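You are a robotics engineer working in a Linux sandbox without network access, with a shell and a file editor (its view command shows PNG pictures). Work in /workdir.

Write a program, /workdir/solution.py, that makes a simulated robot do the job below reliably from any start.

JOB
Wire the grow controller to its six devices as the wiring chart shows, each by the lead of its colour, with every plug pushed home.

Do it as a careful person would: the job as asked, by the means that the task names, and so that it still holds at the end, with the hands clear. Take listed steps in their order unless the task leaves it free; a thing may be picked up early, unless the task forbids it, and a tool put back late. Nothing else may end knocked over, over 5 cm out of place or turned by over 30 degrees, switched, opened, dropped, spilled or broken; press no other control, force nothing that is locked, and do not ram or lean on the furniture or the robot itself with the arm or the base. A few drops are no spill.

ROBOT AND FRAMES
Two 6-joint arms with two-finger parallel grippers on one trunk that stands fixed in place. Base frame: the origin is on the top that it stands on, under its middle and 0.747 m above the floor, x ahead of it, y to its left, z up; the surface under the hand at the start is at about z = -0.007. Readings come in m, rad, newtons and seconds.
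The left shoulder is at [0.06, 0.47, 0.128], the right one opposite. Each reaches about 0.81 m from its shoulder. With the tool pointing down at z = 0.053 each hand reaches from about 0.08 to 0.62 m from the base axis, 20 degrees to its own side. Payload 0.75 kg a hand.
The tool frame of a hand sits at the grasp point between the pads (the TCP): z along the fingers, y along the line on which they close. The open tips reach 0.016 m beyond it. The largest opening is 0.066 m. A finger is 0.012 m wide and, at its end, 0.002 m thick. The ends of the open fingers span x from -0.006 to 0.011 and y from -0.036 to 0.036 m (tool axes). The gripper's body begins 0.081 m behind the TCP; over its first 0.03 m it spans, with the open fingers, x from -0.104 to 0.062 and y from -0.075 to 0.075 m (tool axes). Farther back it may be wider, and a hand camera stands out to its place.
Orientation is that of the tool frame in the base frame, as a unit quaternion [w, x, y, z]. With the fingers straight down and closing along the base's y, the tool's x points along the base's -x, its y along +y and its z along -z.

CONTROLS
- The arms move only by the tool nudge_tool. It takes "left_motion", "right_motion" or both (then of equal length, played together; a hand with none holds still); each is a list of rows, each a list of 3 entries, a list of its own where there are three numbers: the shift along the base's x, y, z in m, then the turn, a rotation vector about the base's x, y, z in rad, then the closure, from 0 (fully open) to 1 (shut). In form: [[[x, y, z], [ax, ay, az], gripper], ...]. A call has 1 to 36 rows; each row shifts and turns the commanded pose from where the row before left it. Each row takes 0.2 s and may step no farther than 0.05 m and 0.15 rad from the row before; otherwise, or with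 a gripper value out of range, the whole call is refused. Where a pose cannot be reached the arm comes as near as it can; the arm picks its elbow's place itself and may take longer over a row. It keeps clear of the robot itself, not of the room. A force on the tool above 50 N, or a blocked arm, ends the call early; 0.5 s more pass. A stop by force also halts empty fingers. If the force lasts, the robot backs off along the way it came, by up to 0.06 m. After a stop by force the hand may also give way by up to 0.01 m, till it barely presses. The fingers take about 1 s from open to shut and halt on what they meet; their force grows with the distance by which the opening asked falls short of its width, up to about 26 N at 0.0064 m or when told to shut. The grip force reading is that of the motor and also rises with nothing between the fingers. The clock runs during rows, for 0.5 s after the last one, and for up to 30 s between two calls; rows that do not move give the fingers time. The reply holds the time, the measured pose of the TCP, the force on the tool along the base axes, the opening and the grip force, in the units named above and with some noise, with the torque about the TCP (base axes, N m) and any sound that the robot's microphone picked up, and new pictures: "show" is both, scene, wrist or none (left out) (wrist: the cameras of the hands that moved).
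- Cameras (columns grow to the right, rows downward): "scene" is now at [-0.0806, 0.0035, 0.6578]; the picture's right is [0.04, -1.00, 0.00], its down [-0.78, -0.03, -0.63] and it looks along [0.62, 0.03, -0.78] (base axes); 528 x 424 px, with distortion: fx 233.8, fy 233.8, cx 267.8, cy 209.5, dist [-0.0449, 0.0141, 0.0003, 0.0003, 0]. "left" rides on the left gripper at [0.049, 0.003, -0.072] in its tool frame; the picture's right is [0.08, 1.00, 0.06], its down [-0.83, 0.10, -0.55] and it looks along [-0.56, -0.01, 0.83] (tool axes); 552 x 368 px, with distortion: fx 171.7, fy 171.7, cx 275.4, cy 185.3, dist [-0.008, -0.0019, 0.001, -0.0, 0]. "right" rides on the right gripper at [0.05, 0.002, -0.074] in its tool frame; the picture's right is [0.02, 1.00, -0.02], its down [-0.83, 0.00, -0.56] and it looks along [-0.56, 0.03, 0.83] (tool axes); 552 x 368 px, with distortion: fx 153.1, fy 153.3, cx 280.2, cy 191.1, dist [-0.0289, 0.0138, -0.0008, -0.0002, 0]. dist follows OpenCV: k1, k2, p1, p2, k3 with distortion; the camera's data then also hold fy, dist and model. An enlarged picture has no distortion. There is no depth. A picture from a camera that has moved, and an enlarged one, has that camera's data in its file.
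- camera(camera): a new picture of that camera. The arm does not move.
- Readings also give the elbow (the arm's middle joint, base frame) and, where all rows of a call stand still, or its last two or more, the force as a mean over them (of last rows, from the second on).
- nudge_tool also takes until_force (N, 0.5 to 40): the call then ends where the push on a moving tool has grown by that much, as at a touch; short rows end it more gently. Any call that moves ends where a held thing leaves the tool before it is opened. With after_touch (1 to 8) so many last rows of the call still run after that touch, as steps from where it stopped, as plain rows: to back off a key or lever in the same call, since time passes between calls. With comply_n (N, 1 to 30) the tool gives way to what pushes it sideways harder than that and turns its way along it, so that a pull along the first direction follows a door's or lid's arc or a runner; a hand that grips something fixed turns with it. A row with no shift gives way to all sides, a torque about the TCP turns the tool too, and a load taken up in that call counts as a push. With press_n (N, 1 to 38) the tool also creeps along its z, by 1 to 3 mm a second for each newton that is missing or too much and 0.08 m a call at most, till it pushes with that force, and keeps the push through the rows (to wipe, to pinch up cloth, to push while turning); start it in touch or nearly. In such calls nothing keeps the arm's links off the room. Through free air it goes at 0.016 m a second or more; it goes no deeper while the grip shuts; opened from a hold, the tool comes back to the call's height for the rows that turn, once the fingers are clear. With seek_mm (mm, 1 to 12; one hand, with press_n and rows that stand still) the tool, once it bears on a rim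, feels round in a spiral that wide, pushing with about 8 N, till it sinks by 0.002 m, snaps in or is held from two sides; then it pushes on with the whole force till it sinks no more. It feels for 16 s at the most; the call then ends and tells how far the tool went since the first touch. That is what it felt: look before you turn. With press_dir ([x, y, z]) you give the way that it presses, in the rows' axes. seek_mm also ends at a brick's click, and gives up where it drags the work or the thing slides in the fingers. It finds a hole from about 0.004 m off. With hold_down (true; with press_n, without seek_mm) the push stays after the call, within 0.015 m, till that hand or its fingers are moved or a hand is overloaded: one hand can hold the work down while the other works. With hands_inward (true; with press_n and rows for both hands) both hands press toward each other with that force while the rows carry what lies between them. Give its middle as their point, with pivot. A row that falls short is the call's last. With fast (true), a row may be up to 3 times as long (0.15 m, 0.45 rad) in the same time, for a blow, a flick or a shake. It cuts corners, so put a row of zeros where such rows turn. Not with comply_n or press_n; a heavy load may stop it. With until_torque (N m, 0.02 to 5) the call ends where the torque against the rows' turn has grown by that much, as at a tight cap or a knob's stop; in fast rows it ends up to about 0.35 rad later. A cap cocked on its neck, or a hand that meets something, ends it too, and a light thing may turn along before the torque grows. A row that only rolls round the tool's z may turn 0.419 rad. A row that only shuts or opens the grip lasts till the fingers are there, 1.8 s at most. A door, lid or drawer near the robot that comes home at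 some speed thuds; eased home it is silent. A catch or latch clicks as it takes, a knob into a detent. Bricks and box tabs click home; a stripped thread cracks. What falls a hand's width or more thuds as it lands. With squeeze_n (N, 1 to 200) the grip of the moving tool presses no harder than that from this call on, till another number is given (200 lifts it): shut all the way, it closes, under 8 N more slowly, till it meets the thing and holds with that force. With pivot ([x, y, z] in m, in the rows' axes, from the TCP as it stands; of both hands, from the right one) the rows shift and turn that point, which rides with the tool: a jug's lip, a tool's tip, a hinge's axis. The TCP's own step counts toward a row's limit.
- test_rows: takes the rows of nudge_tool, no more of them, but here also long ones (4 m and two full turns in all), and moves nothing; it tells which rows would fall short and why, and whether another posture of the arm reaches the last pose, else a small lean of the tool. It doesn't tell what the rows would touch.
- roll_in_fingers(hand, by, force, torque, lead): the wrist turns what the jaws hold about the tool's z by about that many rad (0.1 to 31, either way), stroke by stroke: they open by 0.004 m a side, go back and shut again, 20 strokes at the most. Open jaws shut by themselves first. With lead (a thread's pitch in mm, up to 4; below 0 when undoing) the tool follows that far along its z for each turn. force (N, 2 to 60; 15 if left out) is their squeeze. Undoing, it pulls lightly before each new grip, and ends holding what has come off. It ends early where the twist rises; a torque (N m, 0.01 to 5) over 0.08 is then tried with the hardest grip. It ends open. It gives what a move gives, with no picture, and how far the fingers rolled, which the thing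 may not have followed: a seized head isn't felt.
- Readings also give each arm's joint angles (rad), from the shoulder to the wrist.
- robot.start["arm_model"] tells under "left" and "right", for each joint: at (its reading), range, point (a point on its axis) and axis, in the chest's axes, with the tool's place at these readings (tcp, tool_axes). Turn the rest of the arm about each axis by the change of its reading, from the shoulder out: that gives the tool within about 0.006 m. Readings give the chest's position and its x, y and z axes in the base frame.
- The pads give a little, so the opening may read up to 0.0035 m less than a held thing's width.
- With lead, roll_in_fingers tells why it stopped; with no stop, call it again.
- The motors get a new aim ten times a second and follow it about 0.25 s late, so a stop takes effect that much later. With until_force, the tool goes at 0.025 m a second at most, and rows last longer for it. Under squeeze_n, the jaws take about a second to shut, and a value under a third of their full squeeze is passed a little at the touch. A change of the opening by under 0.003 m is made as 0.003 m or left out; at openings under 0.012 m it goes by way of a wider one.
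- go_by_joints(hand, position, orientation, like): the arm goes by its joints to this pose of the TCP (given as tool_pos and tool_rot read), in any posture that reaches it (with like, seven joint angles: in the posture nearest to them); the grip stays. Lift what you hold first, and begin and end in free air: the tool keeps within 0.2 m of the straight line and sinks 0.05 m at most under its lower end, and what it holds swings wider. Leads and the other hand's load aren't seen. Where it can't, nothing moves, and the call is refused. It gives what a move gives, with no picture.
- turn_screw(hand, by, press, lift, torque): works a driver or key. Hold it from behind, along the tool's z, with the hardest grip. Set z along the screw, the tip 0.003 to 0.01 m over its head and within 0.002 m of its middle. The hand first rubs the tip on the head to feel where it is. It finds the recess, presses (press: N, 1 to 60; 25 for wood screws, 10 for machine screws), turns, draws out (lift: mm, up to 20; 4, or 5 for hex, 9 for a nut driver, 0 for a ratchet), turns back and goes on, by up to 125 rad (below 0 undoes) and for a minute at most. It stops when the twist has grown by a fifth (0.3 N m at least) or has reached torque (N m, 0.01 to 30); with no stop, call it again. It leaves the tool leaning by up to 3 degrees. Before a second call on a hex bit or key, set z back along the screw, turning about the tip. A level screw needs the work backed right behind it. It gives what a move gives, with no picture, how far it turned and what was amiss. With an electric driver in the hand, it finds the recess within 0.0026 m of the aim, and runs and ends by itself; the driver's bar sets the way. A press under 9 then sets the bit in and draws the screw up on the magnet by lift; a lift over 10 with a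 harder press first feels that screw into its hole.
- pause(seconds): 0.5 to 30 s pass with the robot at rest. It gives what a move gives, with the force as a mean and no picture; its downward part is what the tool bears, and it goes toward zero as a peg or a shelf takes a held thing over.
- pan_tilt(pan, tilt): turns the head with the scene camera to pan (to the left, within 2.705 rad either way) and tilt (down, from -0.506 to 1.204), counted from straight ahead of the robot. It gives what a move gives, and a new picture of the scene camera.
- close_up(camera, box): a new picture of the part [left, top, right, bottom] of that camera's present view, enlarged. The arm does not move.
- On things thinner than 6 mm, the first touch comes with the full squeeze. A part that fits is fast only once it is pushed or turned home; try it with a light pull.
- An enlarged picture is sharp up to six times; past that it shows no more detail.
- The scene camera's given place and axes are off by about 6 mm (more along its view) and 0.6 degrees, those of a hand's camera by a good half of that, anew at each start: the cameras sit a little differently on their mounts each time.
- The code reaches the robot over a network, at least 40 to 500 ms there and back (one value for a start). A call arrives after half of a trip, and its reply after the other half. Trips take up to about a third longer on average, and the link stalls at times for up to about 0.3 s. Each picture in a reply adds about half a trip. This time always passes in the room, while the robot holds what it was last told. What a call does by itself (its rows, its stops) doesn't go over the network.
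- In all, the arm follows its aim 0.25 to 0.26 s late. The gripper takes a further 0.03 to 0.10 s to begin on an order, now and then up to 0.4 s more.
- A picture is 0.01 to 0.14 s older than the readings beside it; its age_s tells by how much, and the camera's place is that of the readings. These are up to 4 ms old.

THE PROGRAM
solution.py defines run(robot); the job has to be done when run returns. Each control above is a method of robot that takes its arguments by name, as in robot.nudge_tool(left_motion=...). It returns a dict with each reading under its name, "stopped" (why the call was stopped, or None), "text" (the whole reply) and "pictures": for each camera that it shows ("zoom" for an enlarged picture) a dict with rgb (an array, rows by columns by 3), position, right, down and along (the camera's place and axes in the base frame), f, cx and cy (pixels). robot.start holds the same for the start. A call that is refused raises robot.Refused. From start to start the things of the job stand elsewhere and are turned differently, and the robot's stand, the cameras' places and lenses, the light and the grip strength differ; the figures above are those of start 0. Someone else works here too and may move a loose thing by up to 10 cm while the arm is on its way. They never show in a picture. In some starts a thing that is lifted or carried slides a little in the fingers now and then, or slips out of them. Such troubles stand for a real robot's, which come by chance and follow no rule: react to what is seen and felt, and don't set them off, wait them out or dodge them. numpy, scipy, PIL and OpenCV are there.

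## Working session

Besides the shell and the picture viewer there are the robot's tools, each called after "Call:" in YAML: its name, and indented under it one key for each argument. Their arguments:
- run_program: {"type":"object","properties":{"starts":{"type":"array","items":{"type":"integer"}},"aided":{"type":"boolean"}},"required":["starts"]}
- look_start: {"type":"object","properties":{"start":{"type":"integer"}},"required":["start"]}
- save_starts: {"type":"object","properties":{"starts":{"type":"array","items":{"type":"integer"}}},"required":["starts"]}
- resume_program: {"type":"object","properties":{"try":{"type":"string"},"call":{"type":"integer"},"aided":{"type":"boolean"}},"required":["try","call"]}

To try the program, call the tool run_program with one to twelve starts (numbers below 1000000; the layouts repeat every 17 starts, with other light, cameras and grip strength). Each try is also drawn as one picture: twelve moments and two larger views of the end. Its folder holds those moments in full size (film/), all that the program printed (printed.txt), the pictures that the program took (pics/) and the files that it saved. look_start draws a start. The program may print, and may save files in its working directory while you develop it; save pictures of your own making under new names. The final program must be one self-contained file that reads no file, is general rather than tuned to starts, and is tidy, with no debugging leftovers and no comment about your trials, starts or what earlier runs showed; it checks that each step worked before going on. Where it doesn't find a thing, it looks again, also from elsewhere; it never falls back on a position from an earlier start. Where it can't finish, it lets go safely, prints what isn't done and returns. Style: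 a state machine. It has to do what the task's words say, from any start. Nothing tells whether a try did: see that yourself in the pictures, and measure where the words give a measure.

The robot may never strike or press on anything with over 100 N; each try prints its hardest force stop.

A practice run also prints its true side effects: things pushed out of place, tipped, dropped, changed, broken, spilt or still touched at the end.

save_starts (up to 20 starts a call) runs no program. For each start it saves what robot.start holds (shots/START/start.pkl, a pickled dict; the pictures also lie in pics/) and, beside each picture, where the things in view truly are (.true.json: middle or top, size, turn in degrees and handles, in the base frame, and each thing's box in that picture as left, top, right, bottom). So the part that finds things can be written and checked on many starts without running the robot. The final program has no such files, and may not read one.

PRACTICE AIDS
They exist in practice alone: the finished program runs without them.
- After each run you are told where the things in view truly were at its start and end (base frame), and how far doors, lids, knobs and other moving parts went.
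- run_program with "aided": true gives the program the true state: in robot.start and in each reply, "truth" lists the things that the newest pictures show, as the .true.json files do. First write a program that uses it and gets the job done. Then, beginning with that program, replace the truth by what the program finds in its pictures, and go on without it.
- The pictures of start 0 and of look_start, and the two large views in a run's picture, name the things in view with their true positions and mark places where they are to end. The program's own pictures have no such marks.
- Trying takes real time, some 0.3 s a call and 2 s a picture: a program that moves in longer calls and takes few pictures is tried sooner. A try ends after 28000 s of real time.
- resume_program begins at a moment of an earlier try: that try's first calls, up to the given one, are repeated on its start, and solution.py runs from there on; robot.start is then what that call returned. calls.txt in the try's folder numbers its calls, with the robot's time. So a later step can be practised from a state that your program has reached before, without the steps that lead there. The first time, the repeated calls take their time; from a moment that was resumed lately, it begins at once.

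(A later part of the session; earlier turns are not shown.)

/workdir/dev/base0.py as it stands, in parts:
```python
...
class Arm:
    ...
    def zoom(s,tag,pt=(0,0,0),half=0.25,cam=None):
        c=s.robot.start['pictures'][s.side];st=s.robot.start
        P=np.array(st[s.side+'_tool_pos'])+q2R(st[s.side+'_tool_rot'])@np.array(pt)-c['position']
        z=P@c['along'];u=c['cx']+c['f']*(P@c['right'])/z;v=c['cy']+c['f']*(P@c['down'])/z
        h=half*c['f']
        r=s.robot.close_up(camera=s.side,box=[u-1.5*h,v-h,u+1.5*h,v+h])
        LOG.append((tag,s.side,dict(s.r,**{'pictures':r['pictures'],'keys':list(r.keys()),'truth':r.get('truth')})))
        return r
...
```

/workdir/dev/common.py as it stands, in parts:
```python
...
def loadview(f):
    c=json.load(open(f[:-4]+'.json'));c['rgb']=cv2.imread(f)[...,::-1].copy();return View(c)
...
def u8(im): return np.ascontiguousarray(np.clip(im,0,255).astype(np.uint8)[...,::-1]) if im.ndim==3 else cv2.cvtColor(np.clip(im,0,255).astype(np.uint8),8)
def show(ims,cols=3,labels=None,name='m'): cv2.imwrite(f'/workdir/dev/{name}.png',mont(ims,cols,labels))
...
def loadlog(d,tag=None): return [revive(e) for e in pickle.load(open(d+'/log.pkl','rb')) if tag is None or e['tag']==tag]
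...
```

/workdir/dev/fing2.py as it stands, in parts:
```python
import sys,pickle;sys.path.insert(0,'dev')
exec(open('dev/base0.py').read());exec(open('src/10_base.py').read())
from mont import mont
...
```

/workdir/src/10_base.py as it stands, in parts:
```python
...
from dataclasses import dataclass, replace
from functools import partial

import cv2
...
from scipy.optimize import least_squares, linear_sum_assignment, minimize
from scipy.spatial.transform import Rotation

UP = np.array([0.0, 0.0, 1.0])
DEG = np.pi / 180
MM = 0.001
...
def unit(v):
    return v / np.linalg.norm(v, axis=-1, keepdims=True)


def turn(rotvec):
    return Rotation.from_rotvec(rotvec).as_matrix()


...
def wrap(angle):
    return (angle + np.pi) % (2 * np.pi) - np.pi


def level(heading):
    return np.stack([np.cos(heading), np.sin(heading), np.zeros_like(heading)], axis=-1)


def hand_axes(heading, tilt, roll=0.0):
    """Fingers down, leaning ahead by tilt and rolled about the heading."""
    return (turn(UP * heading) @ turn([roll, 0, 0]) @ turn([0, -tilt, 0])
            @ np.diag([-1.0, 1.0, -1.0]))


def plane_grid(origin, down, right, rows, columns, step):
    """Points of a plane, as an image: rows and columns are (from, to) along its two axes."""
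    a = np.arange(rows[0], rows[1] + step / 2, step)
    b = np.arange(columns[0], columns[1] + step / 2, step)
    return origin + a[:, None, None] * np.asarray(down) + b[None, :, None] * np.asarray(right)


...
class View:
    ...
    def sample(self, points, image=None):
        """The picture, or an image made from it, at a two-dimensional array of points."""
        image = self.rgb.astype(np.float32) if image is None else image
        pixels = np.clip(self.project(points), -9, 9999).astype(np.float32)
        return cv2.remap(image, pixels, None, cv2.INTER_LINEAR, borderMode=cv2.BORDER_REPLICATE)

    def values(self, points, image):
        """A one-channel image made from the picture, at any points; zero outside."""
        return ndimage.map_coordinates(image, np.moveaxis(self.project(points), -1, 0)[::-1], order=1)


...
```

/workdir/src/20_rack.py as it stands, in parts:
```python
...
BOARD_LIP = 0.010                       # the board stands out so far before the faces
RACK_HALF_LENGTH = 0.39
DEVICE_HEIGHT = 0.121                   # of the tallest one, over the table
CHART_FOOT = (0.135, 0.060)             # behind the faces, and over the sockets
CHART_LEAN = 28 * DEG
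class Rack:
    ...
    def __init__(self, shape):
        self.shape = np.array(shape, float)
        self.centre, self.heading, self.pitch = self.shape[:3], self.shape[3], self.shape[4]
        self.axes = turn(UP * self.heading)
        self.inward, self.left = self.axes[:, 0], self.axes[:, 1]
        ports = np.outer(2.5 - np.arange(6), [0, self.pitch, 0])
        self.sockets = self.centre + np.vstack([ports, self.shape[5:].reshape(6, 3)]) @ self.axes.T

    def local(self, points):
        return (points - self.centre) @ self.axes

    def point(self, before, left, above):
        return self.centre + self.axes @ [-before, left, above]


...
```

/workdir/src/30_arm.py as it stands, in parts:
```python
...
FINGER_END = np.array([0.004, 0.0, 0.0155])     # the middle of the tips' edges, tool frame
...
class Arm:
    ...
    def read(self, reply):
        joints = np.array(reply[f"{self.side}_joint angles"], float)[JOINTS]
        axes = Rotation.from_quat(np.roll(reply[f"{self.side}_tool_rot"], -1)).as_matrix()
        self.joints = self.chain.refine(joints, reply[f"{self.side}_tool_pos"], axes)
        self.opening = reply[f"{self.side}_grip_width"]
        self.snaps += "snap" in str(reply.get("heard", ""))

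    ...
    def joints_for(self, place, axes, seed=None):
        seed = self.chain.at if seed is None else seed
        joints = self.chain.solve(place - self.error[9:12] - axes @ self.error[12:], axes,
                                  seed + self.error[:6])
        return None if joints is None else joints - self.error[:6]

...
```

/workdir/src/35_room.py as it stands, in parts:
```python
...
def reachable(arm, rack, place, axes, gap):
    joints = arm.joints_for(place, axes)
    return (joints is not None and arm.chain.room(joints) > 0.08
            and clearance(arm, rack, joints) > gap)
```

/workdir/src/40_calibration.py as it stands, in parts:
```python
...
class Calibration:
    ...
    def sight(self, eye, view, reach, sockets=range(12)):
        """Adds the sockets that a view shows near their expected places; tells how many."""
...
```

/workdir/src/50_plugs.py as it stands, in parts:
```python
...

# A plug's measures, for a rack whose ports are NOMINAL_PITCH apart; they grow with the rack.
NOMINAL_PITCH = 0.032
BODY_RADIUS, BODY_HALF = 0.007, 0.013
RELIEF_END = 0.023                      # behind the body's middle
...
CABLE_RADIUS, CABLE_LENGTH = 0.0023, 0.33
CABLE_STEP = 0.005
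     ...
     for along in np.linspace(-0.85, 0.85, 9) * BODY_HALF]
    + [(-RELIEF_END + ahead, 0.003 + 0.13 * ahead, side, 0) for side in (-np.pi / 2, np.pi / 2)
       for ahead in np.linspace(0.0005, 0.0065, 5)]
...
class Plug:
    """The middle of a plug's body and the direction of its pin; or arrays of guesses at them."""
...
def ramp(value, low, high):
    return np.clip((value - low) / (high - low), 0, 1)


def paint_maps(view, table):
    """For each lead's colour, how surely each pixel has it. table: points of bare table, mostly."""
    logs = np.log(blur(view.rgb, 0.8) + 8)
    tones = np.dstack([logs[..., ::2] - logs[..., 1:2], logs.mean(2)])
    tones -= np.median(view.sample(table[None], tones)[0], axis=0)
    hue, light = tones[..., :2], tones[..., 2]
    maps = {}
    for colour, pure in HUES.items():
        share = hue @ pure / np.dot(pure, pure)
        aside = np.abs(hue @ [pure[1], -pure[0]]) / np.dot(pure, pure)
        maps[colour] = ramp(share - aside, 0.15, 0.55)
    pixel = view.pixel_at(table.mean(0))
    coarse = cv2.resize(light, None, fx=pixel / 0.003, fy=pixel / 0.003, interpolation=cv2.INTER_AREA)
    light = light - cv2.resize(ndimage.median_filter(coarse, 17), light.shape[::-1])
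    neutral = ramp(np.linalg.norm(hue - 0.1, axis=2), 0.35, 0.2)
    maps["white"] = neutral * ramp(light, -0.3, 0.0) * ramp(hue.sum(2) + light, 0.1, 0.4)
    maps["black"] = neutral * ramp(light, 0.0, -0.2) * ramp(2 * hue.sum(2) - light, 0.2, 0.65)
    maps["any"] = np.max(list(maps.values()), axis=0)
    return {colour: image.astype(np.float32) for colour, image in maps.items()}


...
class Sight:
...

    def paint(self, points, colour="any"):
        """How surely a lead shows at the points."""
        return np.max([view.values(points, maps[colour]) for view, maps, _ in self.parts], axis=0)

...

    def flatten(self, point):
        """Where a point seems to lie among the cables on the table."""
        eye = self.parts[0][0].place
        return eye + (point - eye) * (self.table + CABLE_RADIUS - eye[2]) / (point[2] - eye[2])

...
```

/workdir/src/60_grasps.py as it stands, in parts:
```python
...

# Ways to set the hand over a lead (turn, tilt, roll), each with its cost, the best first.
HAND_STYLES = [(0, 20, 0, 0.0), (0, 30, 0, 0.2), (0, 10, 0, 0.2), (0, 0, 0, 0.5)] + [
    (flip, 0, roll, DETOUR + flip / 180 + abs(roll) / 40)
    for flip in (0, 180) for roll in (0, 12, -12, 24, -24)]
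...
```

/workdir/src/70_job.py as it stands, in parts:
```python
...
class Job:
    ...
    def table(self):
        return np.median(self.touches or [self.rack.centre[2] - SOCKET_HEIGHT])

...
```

View /workdir/dev/m.png

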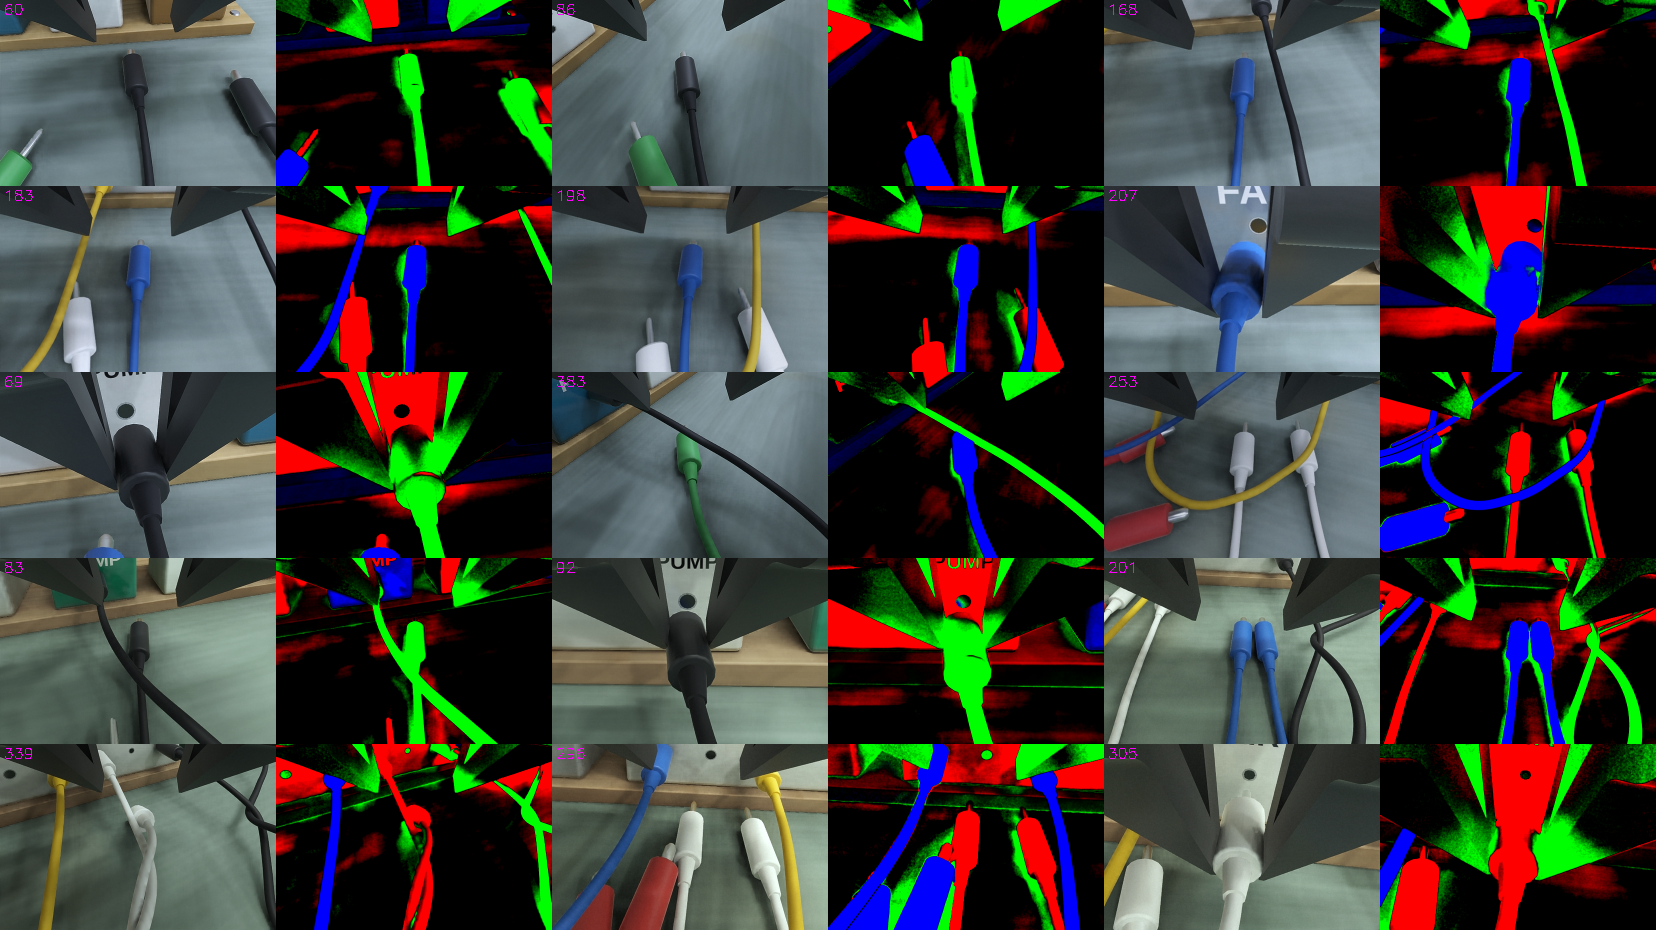

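```bash
cd /workdir
python - <<'E'
s=open('src/50_plugs.py').read()
a=s.index('    def flatten(self')
s=s[:a]+'''    def at_height(self, points, height):
        """Where the lines of sight through points pass a height over the table."""
        eye = self.parts[0][0].place
        part = (self.table + height - eye[2]) / (points[..., 2] - eye[2])
        return eye + (points - eye) * part[..., None]

    def follow(self, plug):
        """Follows a plug's cable step by step: its likeliest courses (x, y, heading), and costs."""
        bends = np.linspace(-0.45, 0.45, 9)
        start = self.at_height(plug.along(-RELIEF_END), CABLE_RADIUS)
        courses, costs = np.array([[[*start[:2], plug.heading + np.pi]]]), np.zeros(1)
        while True:
            last = courses[:, -1:]
            headings = last[..., 2] + bends
            points = last * [1, 1, 0] + start * UP + CABLE_STEP * level(headings)
            across = level(headings + np.pi / 2) * CABLE_RADIUS / 2
            paint = self.paint(np.array([points - across, points + across]), plug.colour).mean(0)
            totals = (costs[:, None] + 1 - paint + 2 * bends ** 2).ravel()
            ends = np.dstack([points[..., :2], headings]).reshape(-1, 3)
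            order = np.argsort(totals)
            cells = np.round(ends[order] / [0.003, 0.003, 0.25]) @ [1e6, 1e3, 1]
            kept = order[np.sort(np.unique(cells, return_index=True)[1])[:300]]
            courses = np.hstack([courses[kept // len(bends)], ends[kept, None]])
            costs = totals[kept]
            yield courses, costs

    def trace(self, plug, others):
        """The plug at the far end of a plug's cable, and the cable's course (x, y, heading).

        It is one of others, or else a hidden one with a score of zero.
        """
        steps = round(CABLE_LENGTH / CABLE_STEP)
        stages = list(islice(self.follow(plug), round(1.25 * steps)))
        courses, costs = stages[steps]
        x, y, heading = courses[0, -1]
        middle = [x, y, self.table + BODY_RADIUS * self.scale] + RELIEF_END * level(heading)
        options = [(costs[0], Plug(plug.colour, self.scale, middle, level(heading)), courses[0])]
        for other in others:
            goal = self.at_height(other.along(-RELIEF_END), CABLE_RADIUS)
            for courses, costs in stages[round(0.85 * steps):]:
                misses = (np.linalg.norm(courses[:, -1, :2] - goal[:2], axis=1) / 0.002
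                          + 8 * wrap(courses[:, -1, 2] - other.heading) ** 2)
                totals = costs + np.minimum(misses, 21) - 30 * other.score
                options.append((totals.min(), other, courses[totals.argmin()]))
        return min(options, key=lambda option: option[0])[1:]


'''
s=s.replace('''    maps["any"] = np.max(list(maps.values()), axis=0)\n''','').replace('colour="any"','colour')
s=s.replace("0.003 + 0.13 * ahead","0.0029 + 0.13 * ahead")
open('src/50_plugs.py','w').write(s)
s=open('src/10_base.py').read()
s=s.replace("from functools import partial\n","from itertools import islice, permutations\n").replace("from scipy.spatial.transform","from scipy.spatial.distance import cdist\nfrom scipy.spatial.transform")
open('src/10_base.py','w').write(s)
s=open('src/20_rack.py').read()
s=s.replace("RACK_HALF_LENGTH = 0.39\n","RACK_HALF_LENGTH = 0.39\nNOMINAL_PITCH = 0.032                   # of the ports; rack and plugs share one scale\n")
s=s.replace("        self.axes = turn(UP * self.heading)\n","        self.scale = self.pitch / NOMINAL_PITCH\n        self.axes = turn(UP * self.heading)\n")
open('src/20_rack.py','w').write(s)
s=open('src/50_plugs.py').read()
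s=s.replace("# A plug's measures, for a rack whose ports are NOMINAL_PITCH apart; they grow with the rack.\nNOMINAL_PITCH = 0.032\n","")
open('src/50_plugs.py','w').write(s)
E
rm src/60_grasps.py
cat > src/55_leads.py <<'E'
@dataclass
class Lead:
    """A lead as it lies. Its plugs go to its sockets in this order, the left one first."""

    colour: str
    sockets: list
    plugs: list
    seated: list
    course: np.ndarray

    @property
    def loose_ends(self):
        return [end for end in (0, 1) if not self.seated[end]]

    def course_from(self, end):
        return self.course[::-1] if end else self.course


def seated_plug(rack, colour, socket):
    middle = rack.sockets[socket] - BODY_HALF * rack.scale * rack.inward
    return Plug(colour, rack.scale, middle, rack.inward, 1.0)


def cable_heights(plugs, table, count):
    """How high a cable runs over the table, as it droops from plug to plug."""
    first, last = (plug.middle[2] - table - CABLE_RADIUS for plug in plugs)
    way = np.linspace(0, CABLE_LENGTH, count)
    droops = [rise * np.cos(np.pi / 2 * ramp(gone, 0, 0.8 * np.sqrt(rise))) ** 1.5
              for rise, gone in ((first, way), (last, way[::-1]))]
    taut = min(first, last) * ramp(np.linalg.norm(plugs[0].middle - plugs[1].middle), 0.2, 0.33)
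    return CABLE_RADIUS + np.maximum(np.max(droops, axis=0), taut)


def foreseen_course(plugs, table):
    """The course that a cable will take between two plugs."""
    part = np.linspace(0, 1, 70)[:, None]
    first, last = (plug.along(-RELIEF_END) for plug in plugs)
    chord = first + (3 * part ** 2 - 2 * part ** 3) * (last - first)
    belly = -3 * part * (1 - part) * ((1 - part) * plugs[0].axis + part * plugs[1].axis)
    curves = chord + np.linspace(0, 0.25, 60)[:, None, None] * belly
    lengths = np.linalg.norm(np.diff(curves, axis=1), axis=2).sum(1)
    curve = curves[np.abs(lengths - 0.97 * CABLE_LENGTH).argmin()]
    return np.c_[curve[:, :2], table + cable_heights(plugs, table, len(curve))]


def find_lead(sight, rack, colour, sockets, seated):
    """The lead of a colour, its plugs matched to its sockets so that it opens without a loop."""
    sockets = sorted(sockets, key=lambda socket: -rack.sockets[socket] @ rack.left)
    fixed = [socket in seated for socket in sockets]
    plugs = [seated_plug(rack, colour, socket) for socket in sockets if socket in seated]
    if not all(fixed):
        plugs += sight.plugs(colour)
    if not plugs:
        return None
    other, course = sight.trace(plugs[0], plugs[1:])
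    plugs = [plugs[0], other]
    first, last = (wrap(plug.heading - rack.heading) for plug in plugs)
    from_left = fixed[0] if any(fixed) else course[-1, 2] - course[0, 2] + first - last > 0
    flat = course * [1, 1, 0] + (sight.table + CABLE_RADIUS) * UP
    course = sight.at_height(flat, cable_heights(plugs, sight.table, len(course)))
    order = slice(None, None, 1 if from_left else -1)
    return Lead(colour, sockets, plugs[order], fixed, course[order])


E
cat > src/60_plan.py <<'E'
# ---------------------------------------------------------------- planning

WORK_TILT = 20 * DEG
DETOUR = 2.0                            # the cost of laying a plug down and taking it anew

# Ways to set the hand over a lead (turn, tilt, roll, in degrees) with their costs, the best first.
HAND_STYLES = [(0, 20, 0, 0.0), (0, 30, 0, 0.2), (0, 10, 0, 0.2), (0, 0, 0, 0.5)] + [
    (flip, 0, roll, DETOUR + flip / 180 + abs(roll) / 40)
    for flip in (0, 180) for roll in (0, 12, -12, 24, -24)]


@dataclass
class Grasp:
    """A pose of the tool with its tips on the table, round the point hold at one end of a lead.

    draw: for a hold on the cable, the shift that pulls the plug clear; None for one on the plug.
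    """

    arm: Arm
    lead: Lead
    end: int
    hold: np.ndarray
    place: np.ndarray
    axes: np.ndarray
    opening: float
    draw: np.ndarray
    cost: float

    @property
    def plug(self):
        return self.lead.plugs[self.end]

    @property
    def socket(self):
        return self.lead.sockets[self.end]


class Planner:
    """Works out the next move from how the leads lie. Obstacles are rows of (x, y, radius)."""

    def __init__(self, arms, rack, sight, leads, failed_holds):
        self.arms, self.rack, self.sight, self.table = arms, rack, sight, sight.table
        self.leads, self.failed_holds = leads, failed_holds

    def cable_discs(self, course):
        """Where a cable hangs in the air its place is less sure, so it counts as wider."""
        return np.c_[course[:, :2], CABLE_RADIUS + 0.2 * (course[:, 2] - self.table)]

    def plug_discs(self, plug):
        radius = 4.5 * MM if plug.middle[2] < self.table + 0.02 else 0.012
        return np.array([[*plug.along(along)[:2], radius] for along in np.linspace(-0.018, 0.018, 9)])

    def obstacles(self, lead, end, clear):
        """All but one plug of a lead and the points clear of its cable, counted from that end."""
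        discs = [self.plug_discs(lead.plugs[1 - end]),
                 self.cable_discs(np.delete(lead.course_from(end), clear, axis=0))]
        for other in self.leads:
            if other is not lead:
                discs += [self.cable_discs(other.course), *map(self.plug_discs, other.plugs)]
        return np.vstack(discs)

    def when_wired(self, lead):
        """What a lead will cover once both of its plugs are home."""
        plugs = [seated_plug(self.rack, lead.colour, socket) for socket in lead.sockets]
        cable = self.cable_discs(foreseen_course(plugs, self.table)) + [0, 0, 5 * MM]
        return np.vstack([cable, *map(self.plug_discs, plugs)])

    def finger_room(self, discs, point, heading, radius):
        """How far left and right of a hold the fingers best come down, and how cramped they are."""
        along, aside = turn(-UP * heading)[:2, :2] @ (discs[:, :2] - point[:2]).T
        beyond = np.maximum(np.abs(along) - 6 * MM, 0)
        gaps = np.arange(1, 6) * MM
        reaches, total = [], 0.0
        for side in (1, -1):
            outer = radius + gaps[:, None] + 2 * MM
            room = np.hypot(beyond, side * aside - np.clip(side * aside, 0, outer)) - discs[:, 2]
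            corner = self.rack.local(point + outer * level(heading + side * np.pi / 2))[:, 0]
            room = np.minimum(room.min(1), -corner - BOARD_LIP - 4 * MM)
            costs = (np.minimum(room - 3 * MM, 0) / (3 * MM)) ** 2 + (gaps / gaps[-1] - 1) ** 2
            reaches.append(radius + gaps[costs.argmin()])
            total += costs.min()
        return reaches, total

    def holds(self, lead, end):
        """Where an end may be taken: by the plug's body, or by the cable to pull the plug clear."""
        plug, course = lead.plugs[end], lead.course_from(end)
        if plug.score:
            discs = self.obstacles(lead, end, slice(0, 5))
            for along in (-0.001, -0.006, 0.004):
                yield plug.along(along), plug.heading, discs, None, abs(along) / 0.015
        for step in range(1, len(course) // 2, 2):
            back = unit((course[step + 1] - course[step - 1]) * [1, 1, 0])
            discs = self.obstacles(lead, end, slice(max(step - 4, 0), step + 5))
            yield (course[step], np.arctan2(-back[1], -back[0]), discs,
                   back * min(RELIEF_END + step * CABLE_STEP, 0.1), DETOUR + 1 + step / 12)

    def serves(self, arm, socket):
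        """Whether an arm reaches a socket with ease, or else better than the other one."""
        def elbow(some_arm):
            joints = some_arm.joints_for(self.rack.sockets[socket] + 0.011 * UP,
                                         hand_axes(self.rack.heading, WORK_TILT))
            return -np.inf if joints is None else joints[2]

        return elbow(arm) >= min(0.8, max(map(elbow, self.arms)))

    def best_grasp(self, lead, end):
        """The cheapest way to take an end of a lead, or None."""
        best = None
        detours = {arm: 0 if self.serves(arm, lead.sockets[end]) else DETOUR for arm in self.arms}
        for hold, heading, discs, draw, cost in self.holds(lead, end):
            radius = BODY_RADIUS * self.rack.scale if draw is None else CABLE_RADIUS + 2 * MM
            (left, right), cramped = self.finger_room(discs, hold, heading, radius)
            cost += cramped + sum(2 * np.exp(-np.linalg.norm(hold - failed) / 0.012)
                                  for failed in self.failed_holds)
            between = hold + level(heading + np.pi / 2) * (left - right) / 2
            for arm in self.arms:
                for flip, tilt, roll, style_cost in HAND_STYLES:
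                    total = cost + (style_cost + detours[arm]) * (1 if draw is None else 0.2)
                    if best and total >= best.cost:
                        break
                    axes = hand_axes(heading + flip * DEG, tilt * DEG, roll * DEG)
                    corner = np.abs(axes[2, :2]) @ [0.005, (left + right) / 2 + 0.002]
                    depth = (hold[2] - corner - self.table) / -axes[2, 2]
                    place = between + axes @ (depth * UP - FINGER_END)
                    places = [place] if draw is None else [place, place + draw]
                    if corner < radius - (1.5 if draw is None else 3) * MM and all(
                            reachable(arm, self.rack, spot, axes, 0.005) for spot in places):
                        best = Grasp(arm, lead, end, hold, place, axes, left + right, draw, total)
        return best

    def covered(self, lead):
        """How cramped each loose end of the other leads will be once a lead is wired."""
        discs = self.when_wired(lead)
        return {(other.colour, end): self.finger_room(discs, other.plugs[end].middle,
                                                      other.plugs[end].heading, BODY_RADIUS)[1]
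                for other in self.leads if other is not lead for end in other.loose_ends}

    def lies_under(self, lead, other):
        fine = ndimage.zoom(lead.course, (4, 1), order=1)
        crossing = fine[cdist(fine, other.course).min(1) < 5 * MM]
        hidden = self.sight.paint(crossing, other.colour) - self.sight.paint(crossing, lead.colour)
        return hidden.max(initial=0) > 0.5

    def order(self, leads, setbacks):
        """The order of wiring that buries the fewest loose plugs and drags the fewest leads."""
        covered = {lead.colour: self.covered(lead) for lead in leads}
        under = {(a.colour, b.colour): self.lies_under(a, b) for a, b in permutations(leads, 2)}

        def harm(order):
            total = 0.0
            for rank, lead in enumerate(order):
                total += rank * (20 * any(lead.seated) - 8 * (setbacks[lead.colour] // 3) ** 2)
                total += sum(0.8 * under[before.colour, lead.colour] for before in order[:rank])
                for end in lead.loose_ends:
                    worst = max((covered[before.colour][lead.colour, end] for before in order[:rank]),
                                default=0)
                    total += ramp(worst, 0, BURIED)
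                total += 0.05 * (len(order) - rank) * sum(
                    covered[lead.colour][later.colour, end] > BURIED
                    for later in order[rank + 1:] for end in later.loose_ends)
            return total

        return min(permutations(leads), key=harm)

    def crossing(self, lead, end, places):
        """By how much a plug at these places is on the wrong side of its partner."""
        apart = (places - lead.plugs[1 - end].middle) @ self.rack.left * (1 - 2 * end)
        return np.maximum(0.05 - apart, 0)

    def dragging(self, lead, end, places):
        """How far a plug at these places drags its partner."""
        return np.maximum(np.linalg.norm(places - lead.plugs[1 - end].middle, axis=-1) - 0.22, 0)

    def next_grasp(self, order, may_clear):
        """The next grasp, and whether its plug only has to get out of the first lead's way."""
        lead = order[0]
        covered = self.covered(lead)
        grasps = [self.best_grasp(other, end) for other in order[1:] for end in other.loose_ends
                  if may_clear and covered[other.colour, end] > BURIED]
        grasps = [grasp for grasp in grasps if grasp and grasp.draw is None and grasp.cost < 6]
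        if grasps:
            return min(grasps, key=lambda grasp: grasp.cost), True

        def cost(grasp):
            socket = self.rack.sockets[grasp.socket]
            return (grasp.cost + 150 * self.crossing(lead, grasp.end, socket)
                    + 20 * self.dragging(lead, grasp.end, socket))

        grasps = [self.best_grasp(lead, end) for end in lead.loose_ends]
        return min(filter(None, grasps), key=cost, default=None), False

    def resting_places(self, grasp, order):
        """Where a plug may be laid pointing at the rack, the best first: clear now and later."""
        lead, end, rack = grasp.lead, grasp.end, self.rack
        origin = np.r_[rack.centre[:2], self.table + BODY_RADIUS * rack.scale]
        spots = plane_grid(origin, -rack.inward, rack.left, (0.06, 0.26), (-0.44, 0.44), 0.006)
        spots = spots.reshape(-1, 3)
        earlier = order[:[other.colour for other in order].index(lead.colour)]
        discs = np.vstack([self.obstacles(lead, end, slice(0, 50)), *map(self.when_wired, earlier)])
        room = np.min([(cdist((spots + along * rack.inward)[:, :2], discs[:, :2]) - discs[:, 2]).min(1)
                       + spare for along, spare in ((0.012, 0.003), (0, 0), (-0.014, 0.003), (-0.03, 0.012))], axis=0)
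        costs = ((np.minimum(room - 0.028, 0) / 0.01) ** 2
                 + 4 * np.linalg.norm(spots - grasp.plug.middle, axis=1)
                 + 3 * np.linalg.norm(spots - rack.sockets[grasp.socket], axis=1)
                 + 60 * self.crossing(lead, end, spots)
                 + (100 if any(lead.seated) else 20) * self.dragging(lead, end, spots))
        in_reach = np.any([within_easy_reach(arm, rack, spots) for arm in self.arms
                           if self.serves(arm, grasp.socket)], axis=0)
        costs += ~in_reach * (0.5 if earlier else 6.0)
        return spots[np.argsort(costs)]


E
python - <<'E'
s=open('src/60_plan.py').read()
s=s.replace("\n\n# Ways to set","\nBURIED = 3.0                            # so cramped a plug is worth moving beforehand\n\n# Ways to set",1)
open('src/60_plan.py','w').write(s)
s=open('src/35_room.py').read()
s+='''def within_easy_reach(arm, rack, spots):
    """Whether an arm can take a plug that points at the rack from each of many spots."""
    distance = np.linalg.norm((spots - 0.07 * rack.inward - arm.chain.point[0])[:, :2], axis=1)
    return (distance > 0.17) & (distance < 0.56)


'''
open('src/35_room.py','w').write(s)
E
cd dev; python - <<'E'
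from common import *
e=loadlog('/workdir/runs/013_start18','cal')[0];arm=e['cal'].eyes[1];rack=e['cal'].rack
print(arm.chain.point[0])
for y in (.45,.35,.2,.1,0,-.05,-.08,-.11,-.14):
    o=[]
    for x in (.1,.2,.3):
        p=np.array([x,y,.018]);j=arm.joints_for(p,hand_axes(0,WORK_TILT));o.append('%.2f %s'%(np.linalg.norm((p-[.07,0,0]-arm.chain.point[0])[:2]),None if j is None else j[[0,1,2,5]]))
    print(y,*o)
v=loadview('/workdir/shots/4/pics/000_scene.png') if 0 else None
L=loadlog('/workdir/runs/018_start18','overview')[0]
g=plane_grid(np.zeros(3),[-1,0,0],[0,-1,0],(-.3,.1),(-.6,.6),.001)
c=json.load(open('/workdir/runs/018_start18/pics/'+sorted(f for f in os.listdir('/workdir/runs/018_start18/pics') if 'scene.json' in f)[-1]));
im=u8(loadview('/workdir/runs/018_start18/pics/'+sorted(f for f in os.listdir('/workdir/runs/018_start18/pics') if 'scene.png' in f)[-1]).sample(g))
for k in range(0,1201,100): cv2.line(im,(k,0),(k,400),(0,0,255));cv2.line(im,(0,k),(1200,k),(0,0,255))
show([im],1)
E
```

```text
[0.06 0.47 0.08]
0.45 0.04 [ 2.56 -1.14  3.07  2.56] 0.07 [ 0.28 -0.78  3.    0.35] 0.17 [ 0.12 -0.27  2.72  0.17]
0.35 0.12 [ 1.82 -0.48  2.87  2.07] 0.14 [ 1.04 -0.4   2.82  1.42] 0.21 [ 0.62 -0.15  2.6   0.96]
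0.2 0.27 [1.69 0.03 2.38 1.98] 0.28 [1.32 0.05 2.36 1.67] 0.32 [1.01 0.15 2.21 1.34]
0.1 0.37 [1.66 0.28 2.   1.89] 0.38 [1.39 0.3  1.98 1.65] 0.41 [1.15 0.38 1.85 1.39]
0 0.47 [1.64 0.55 1.54 1.78] 0.48 [1.43 0.57 1.52 1.59] 0.50 [1.23 0.64 1.38 1.37]
-0.05 0.52 [1.64 0.71 1.25 1.72] 0.52 [1.44 0.73 1.22 1.54] 0.55 [1.26 0.81 1.06 1.34]
-0.08 0.55 [1.63 0.83 1.03 1.68] 0.55 [1.45 0.85 1.   1.51] 0.58 [1.28 0.95 0.79 1.31]
-0.11 0.58 [1.63 0.98 0.73 1.63] 0.58 [1.46 1.01 0.69 1.46] 0.60 None
-0.14 0.61 None 0.61 None 0.63 None
```

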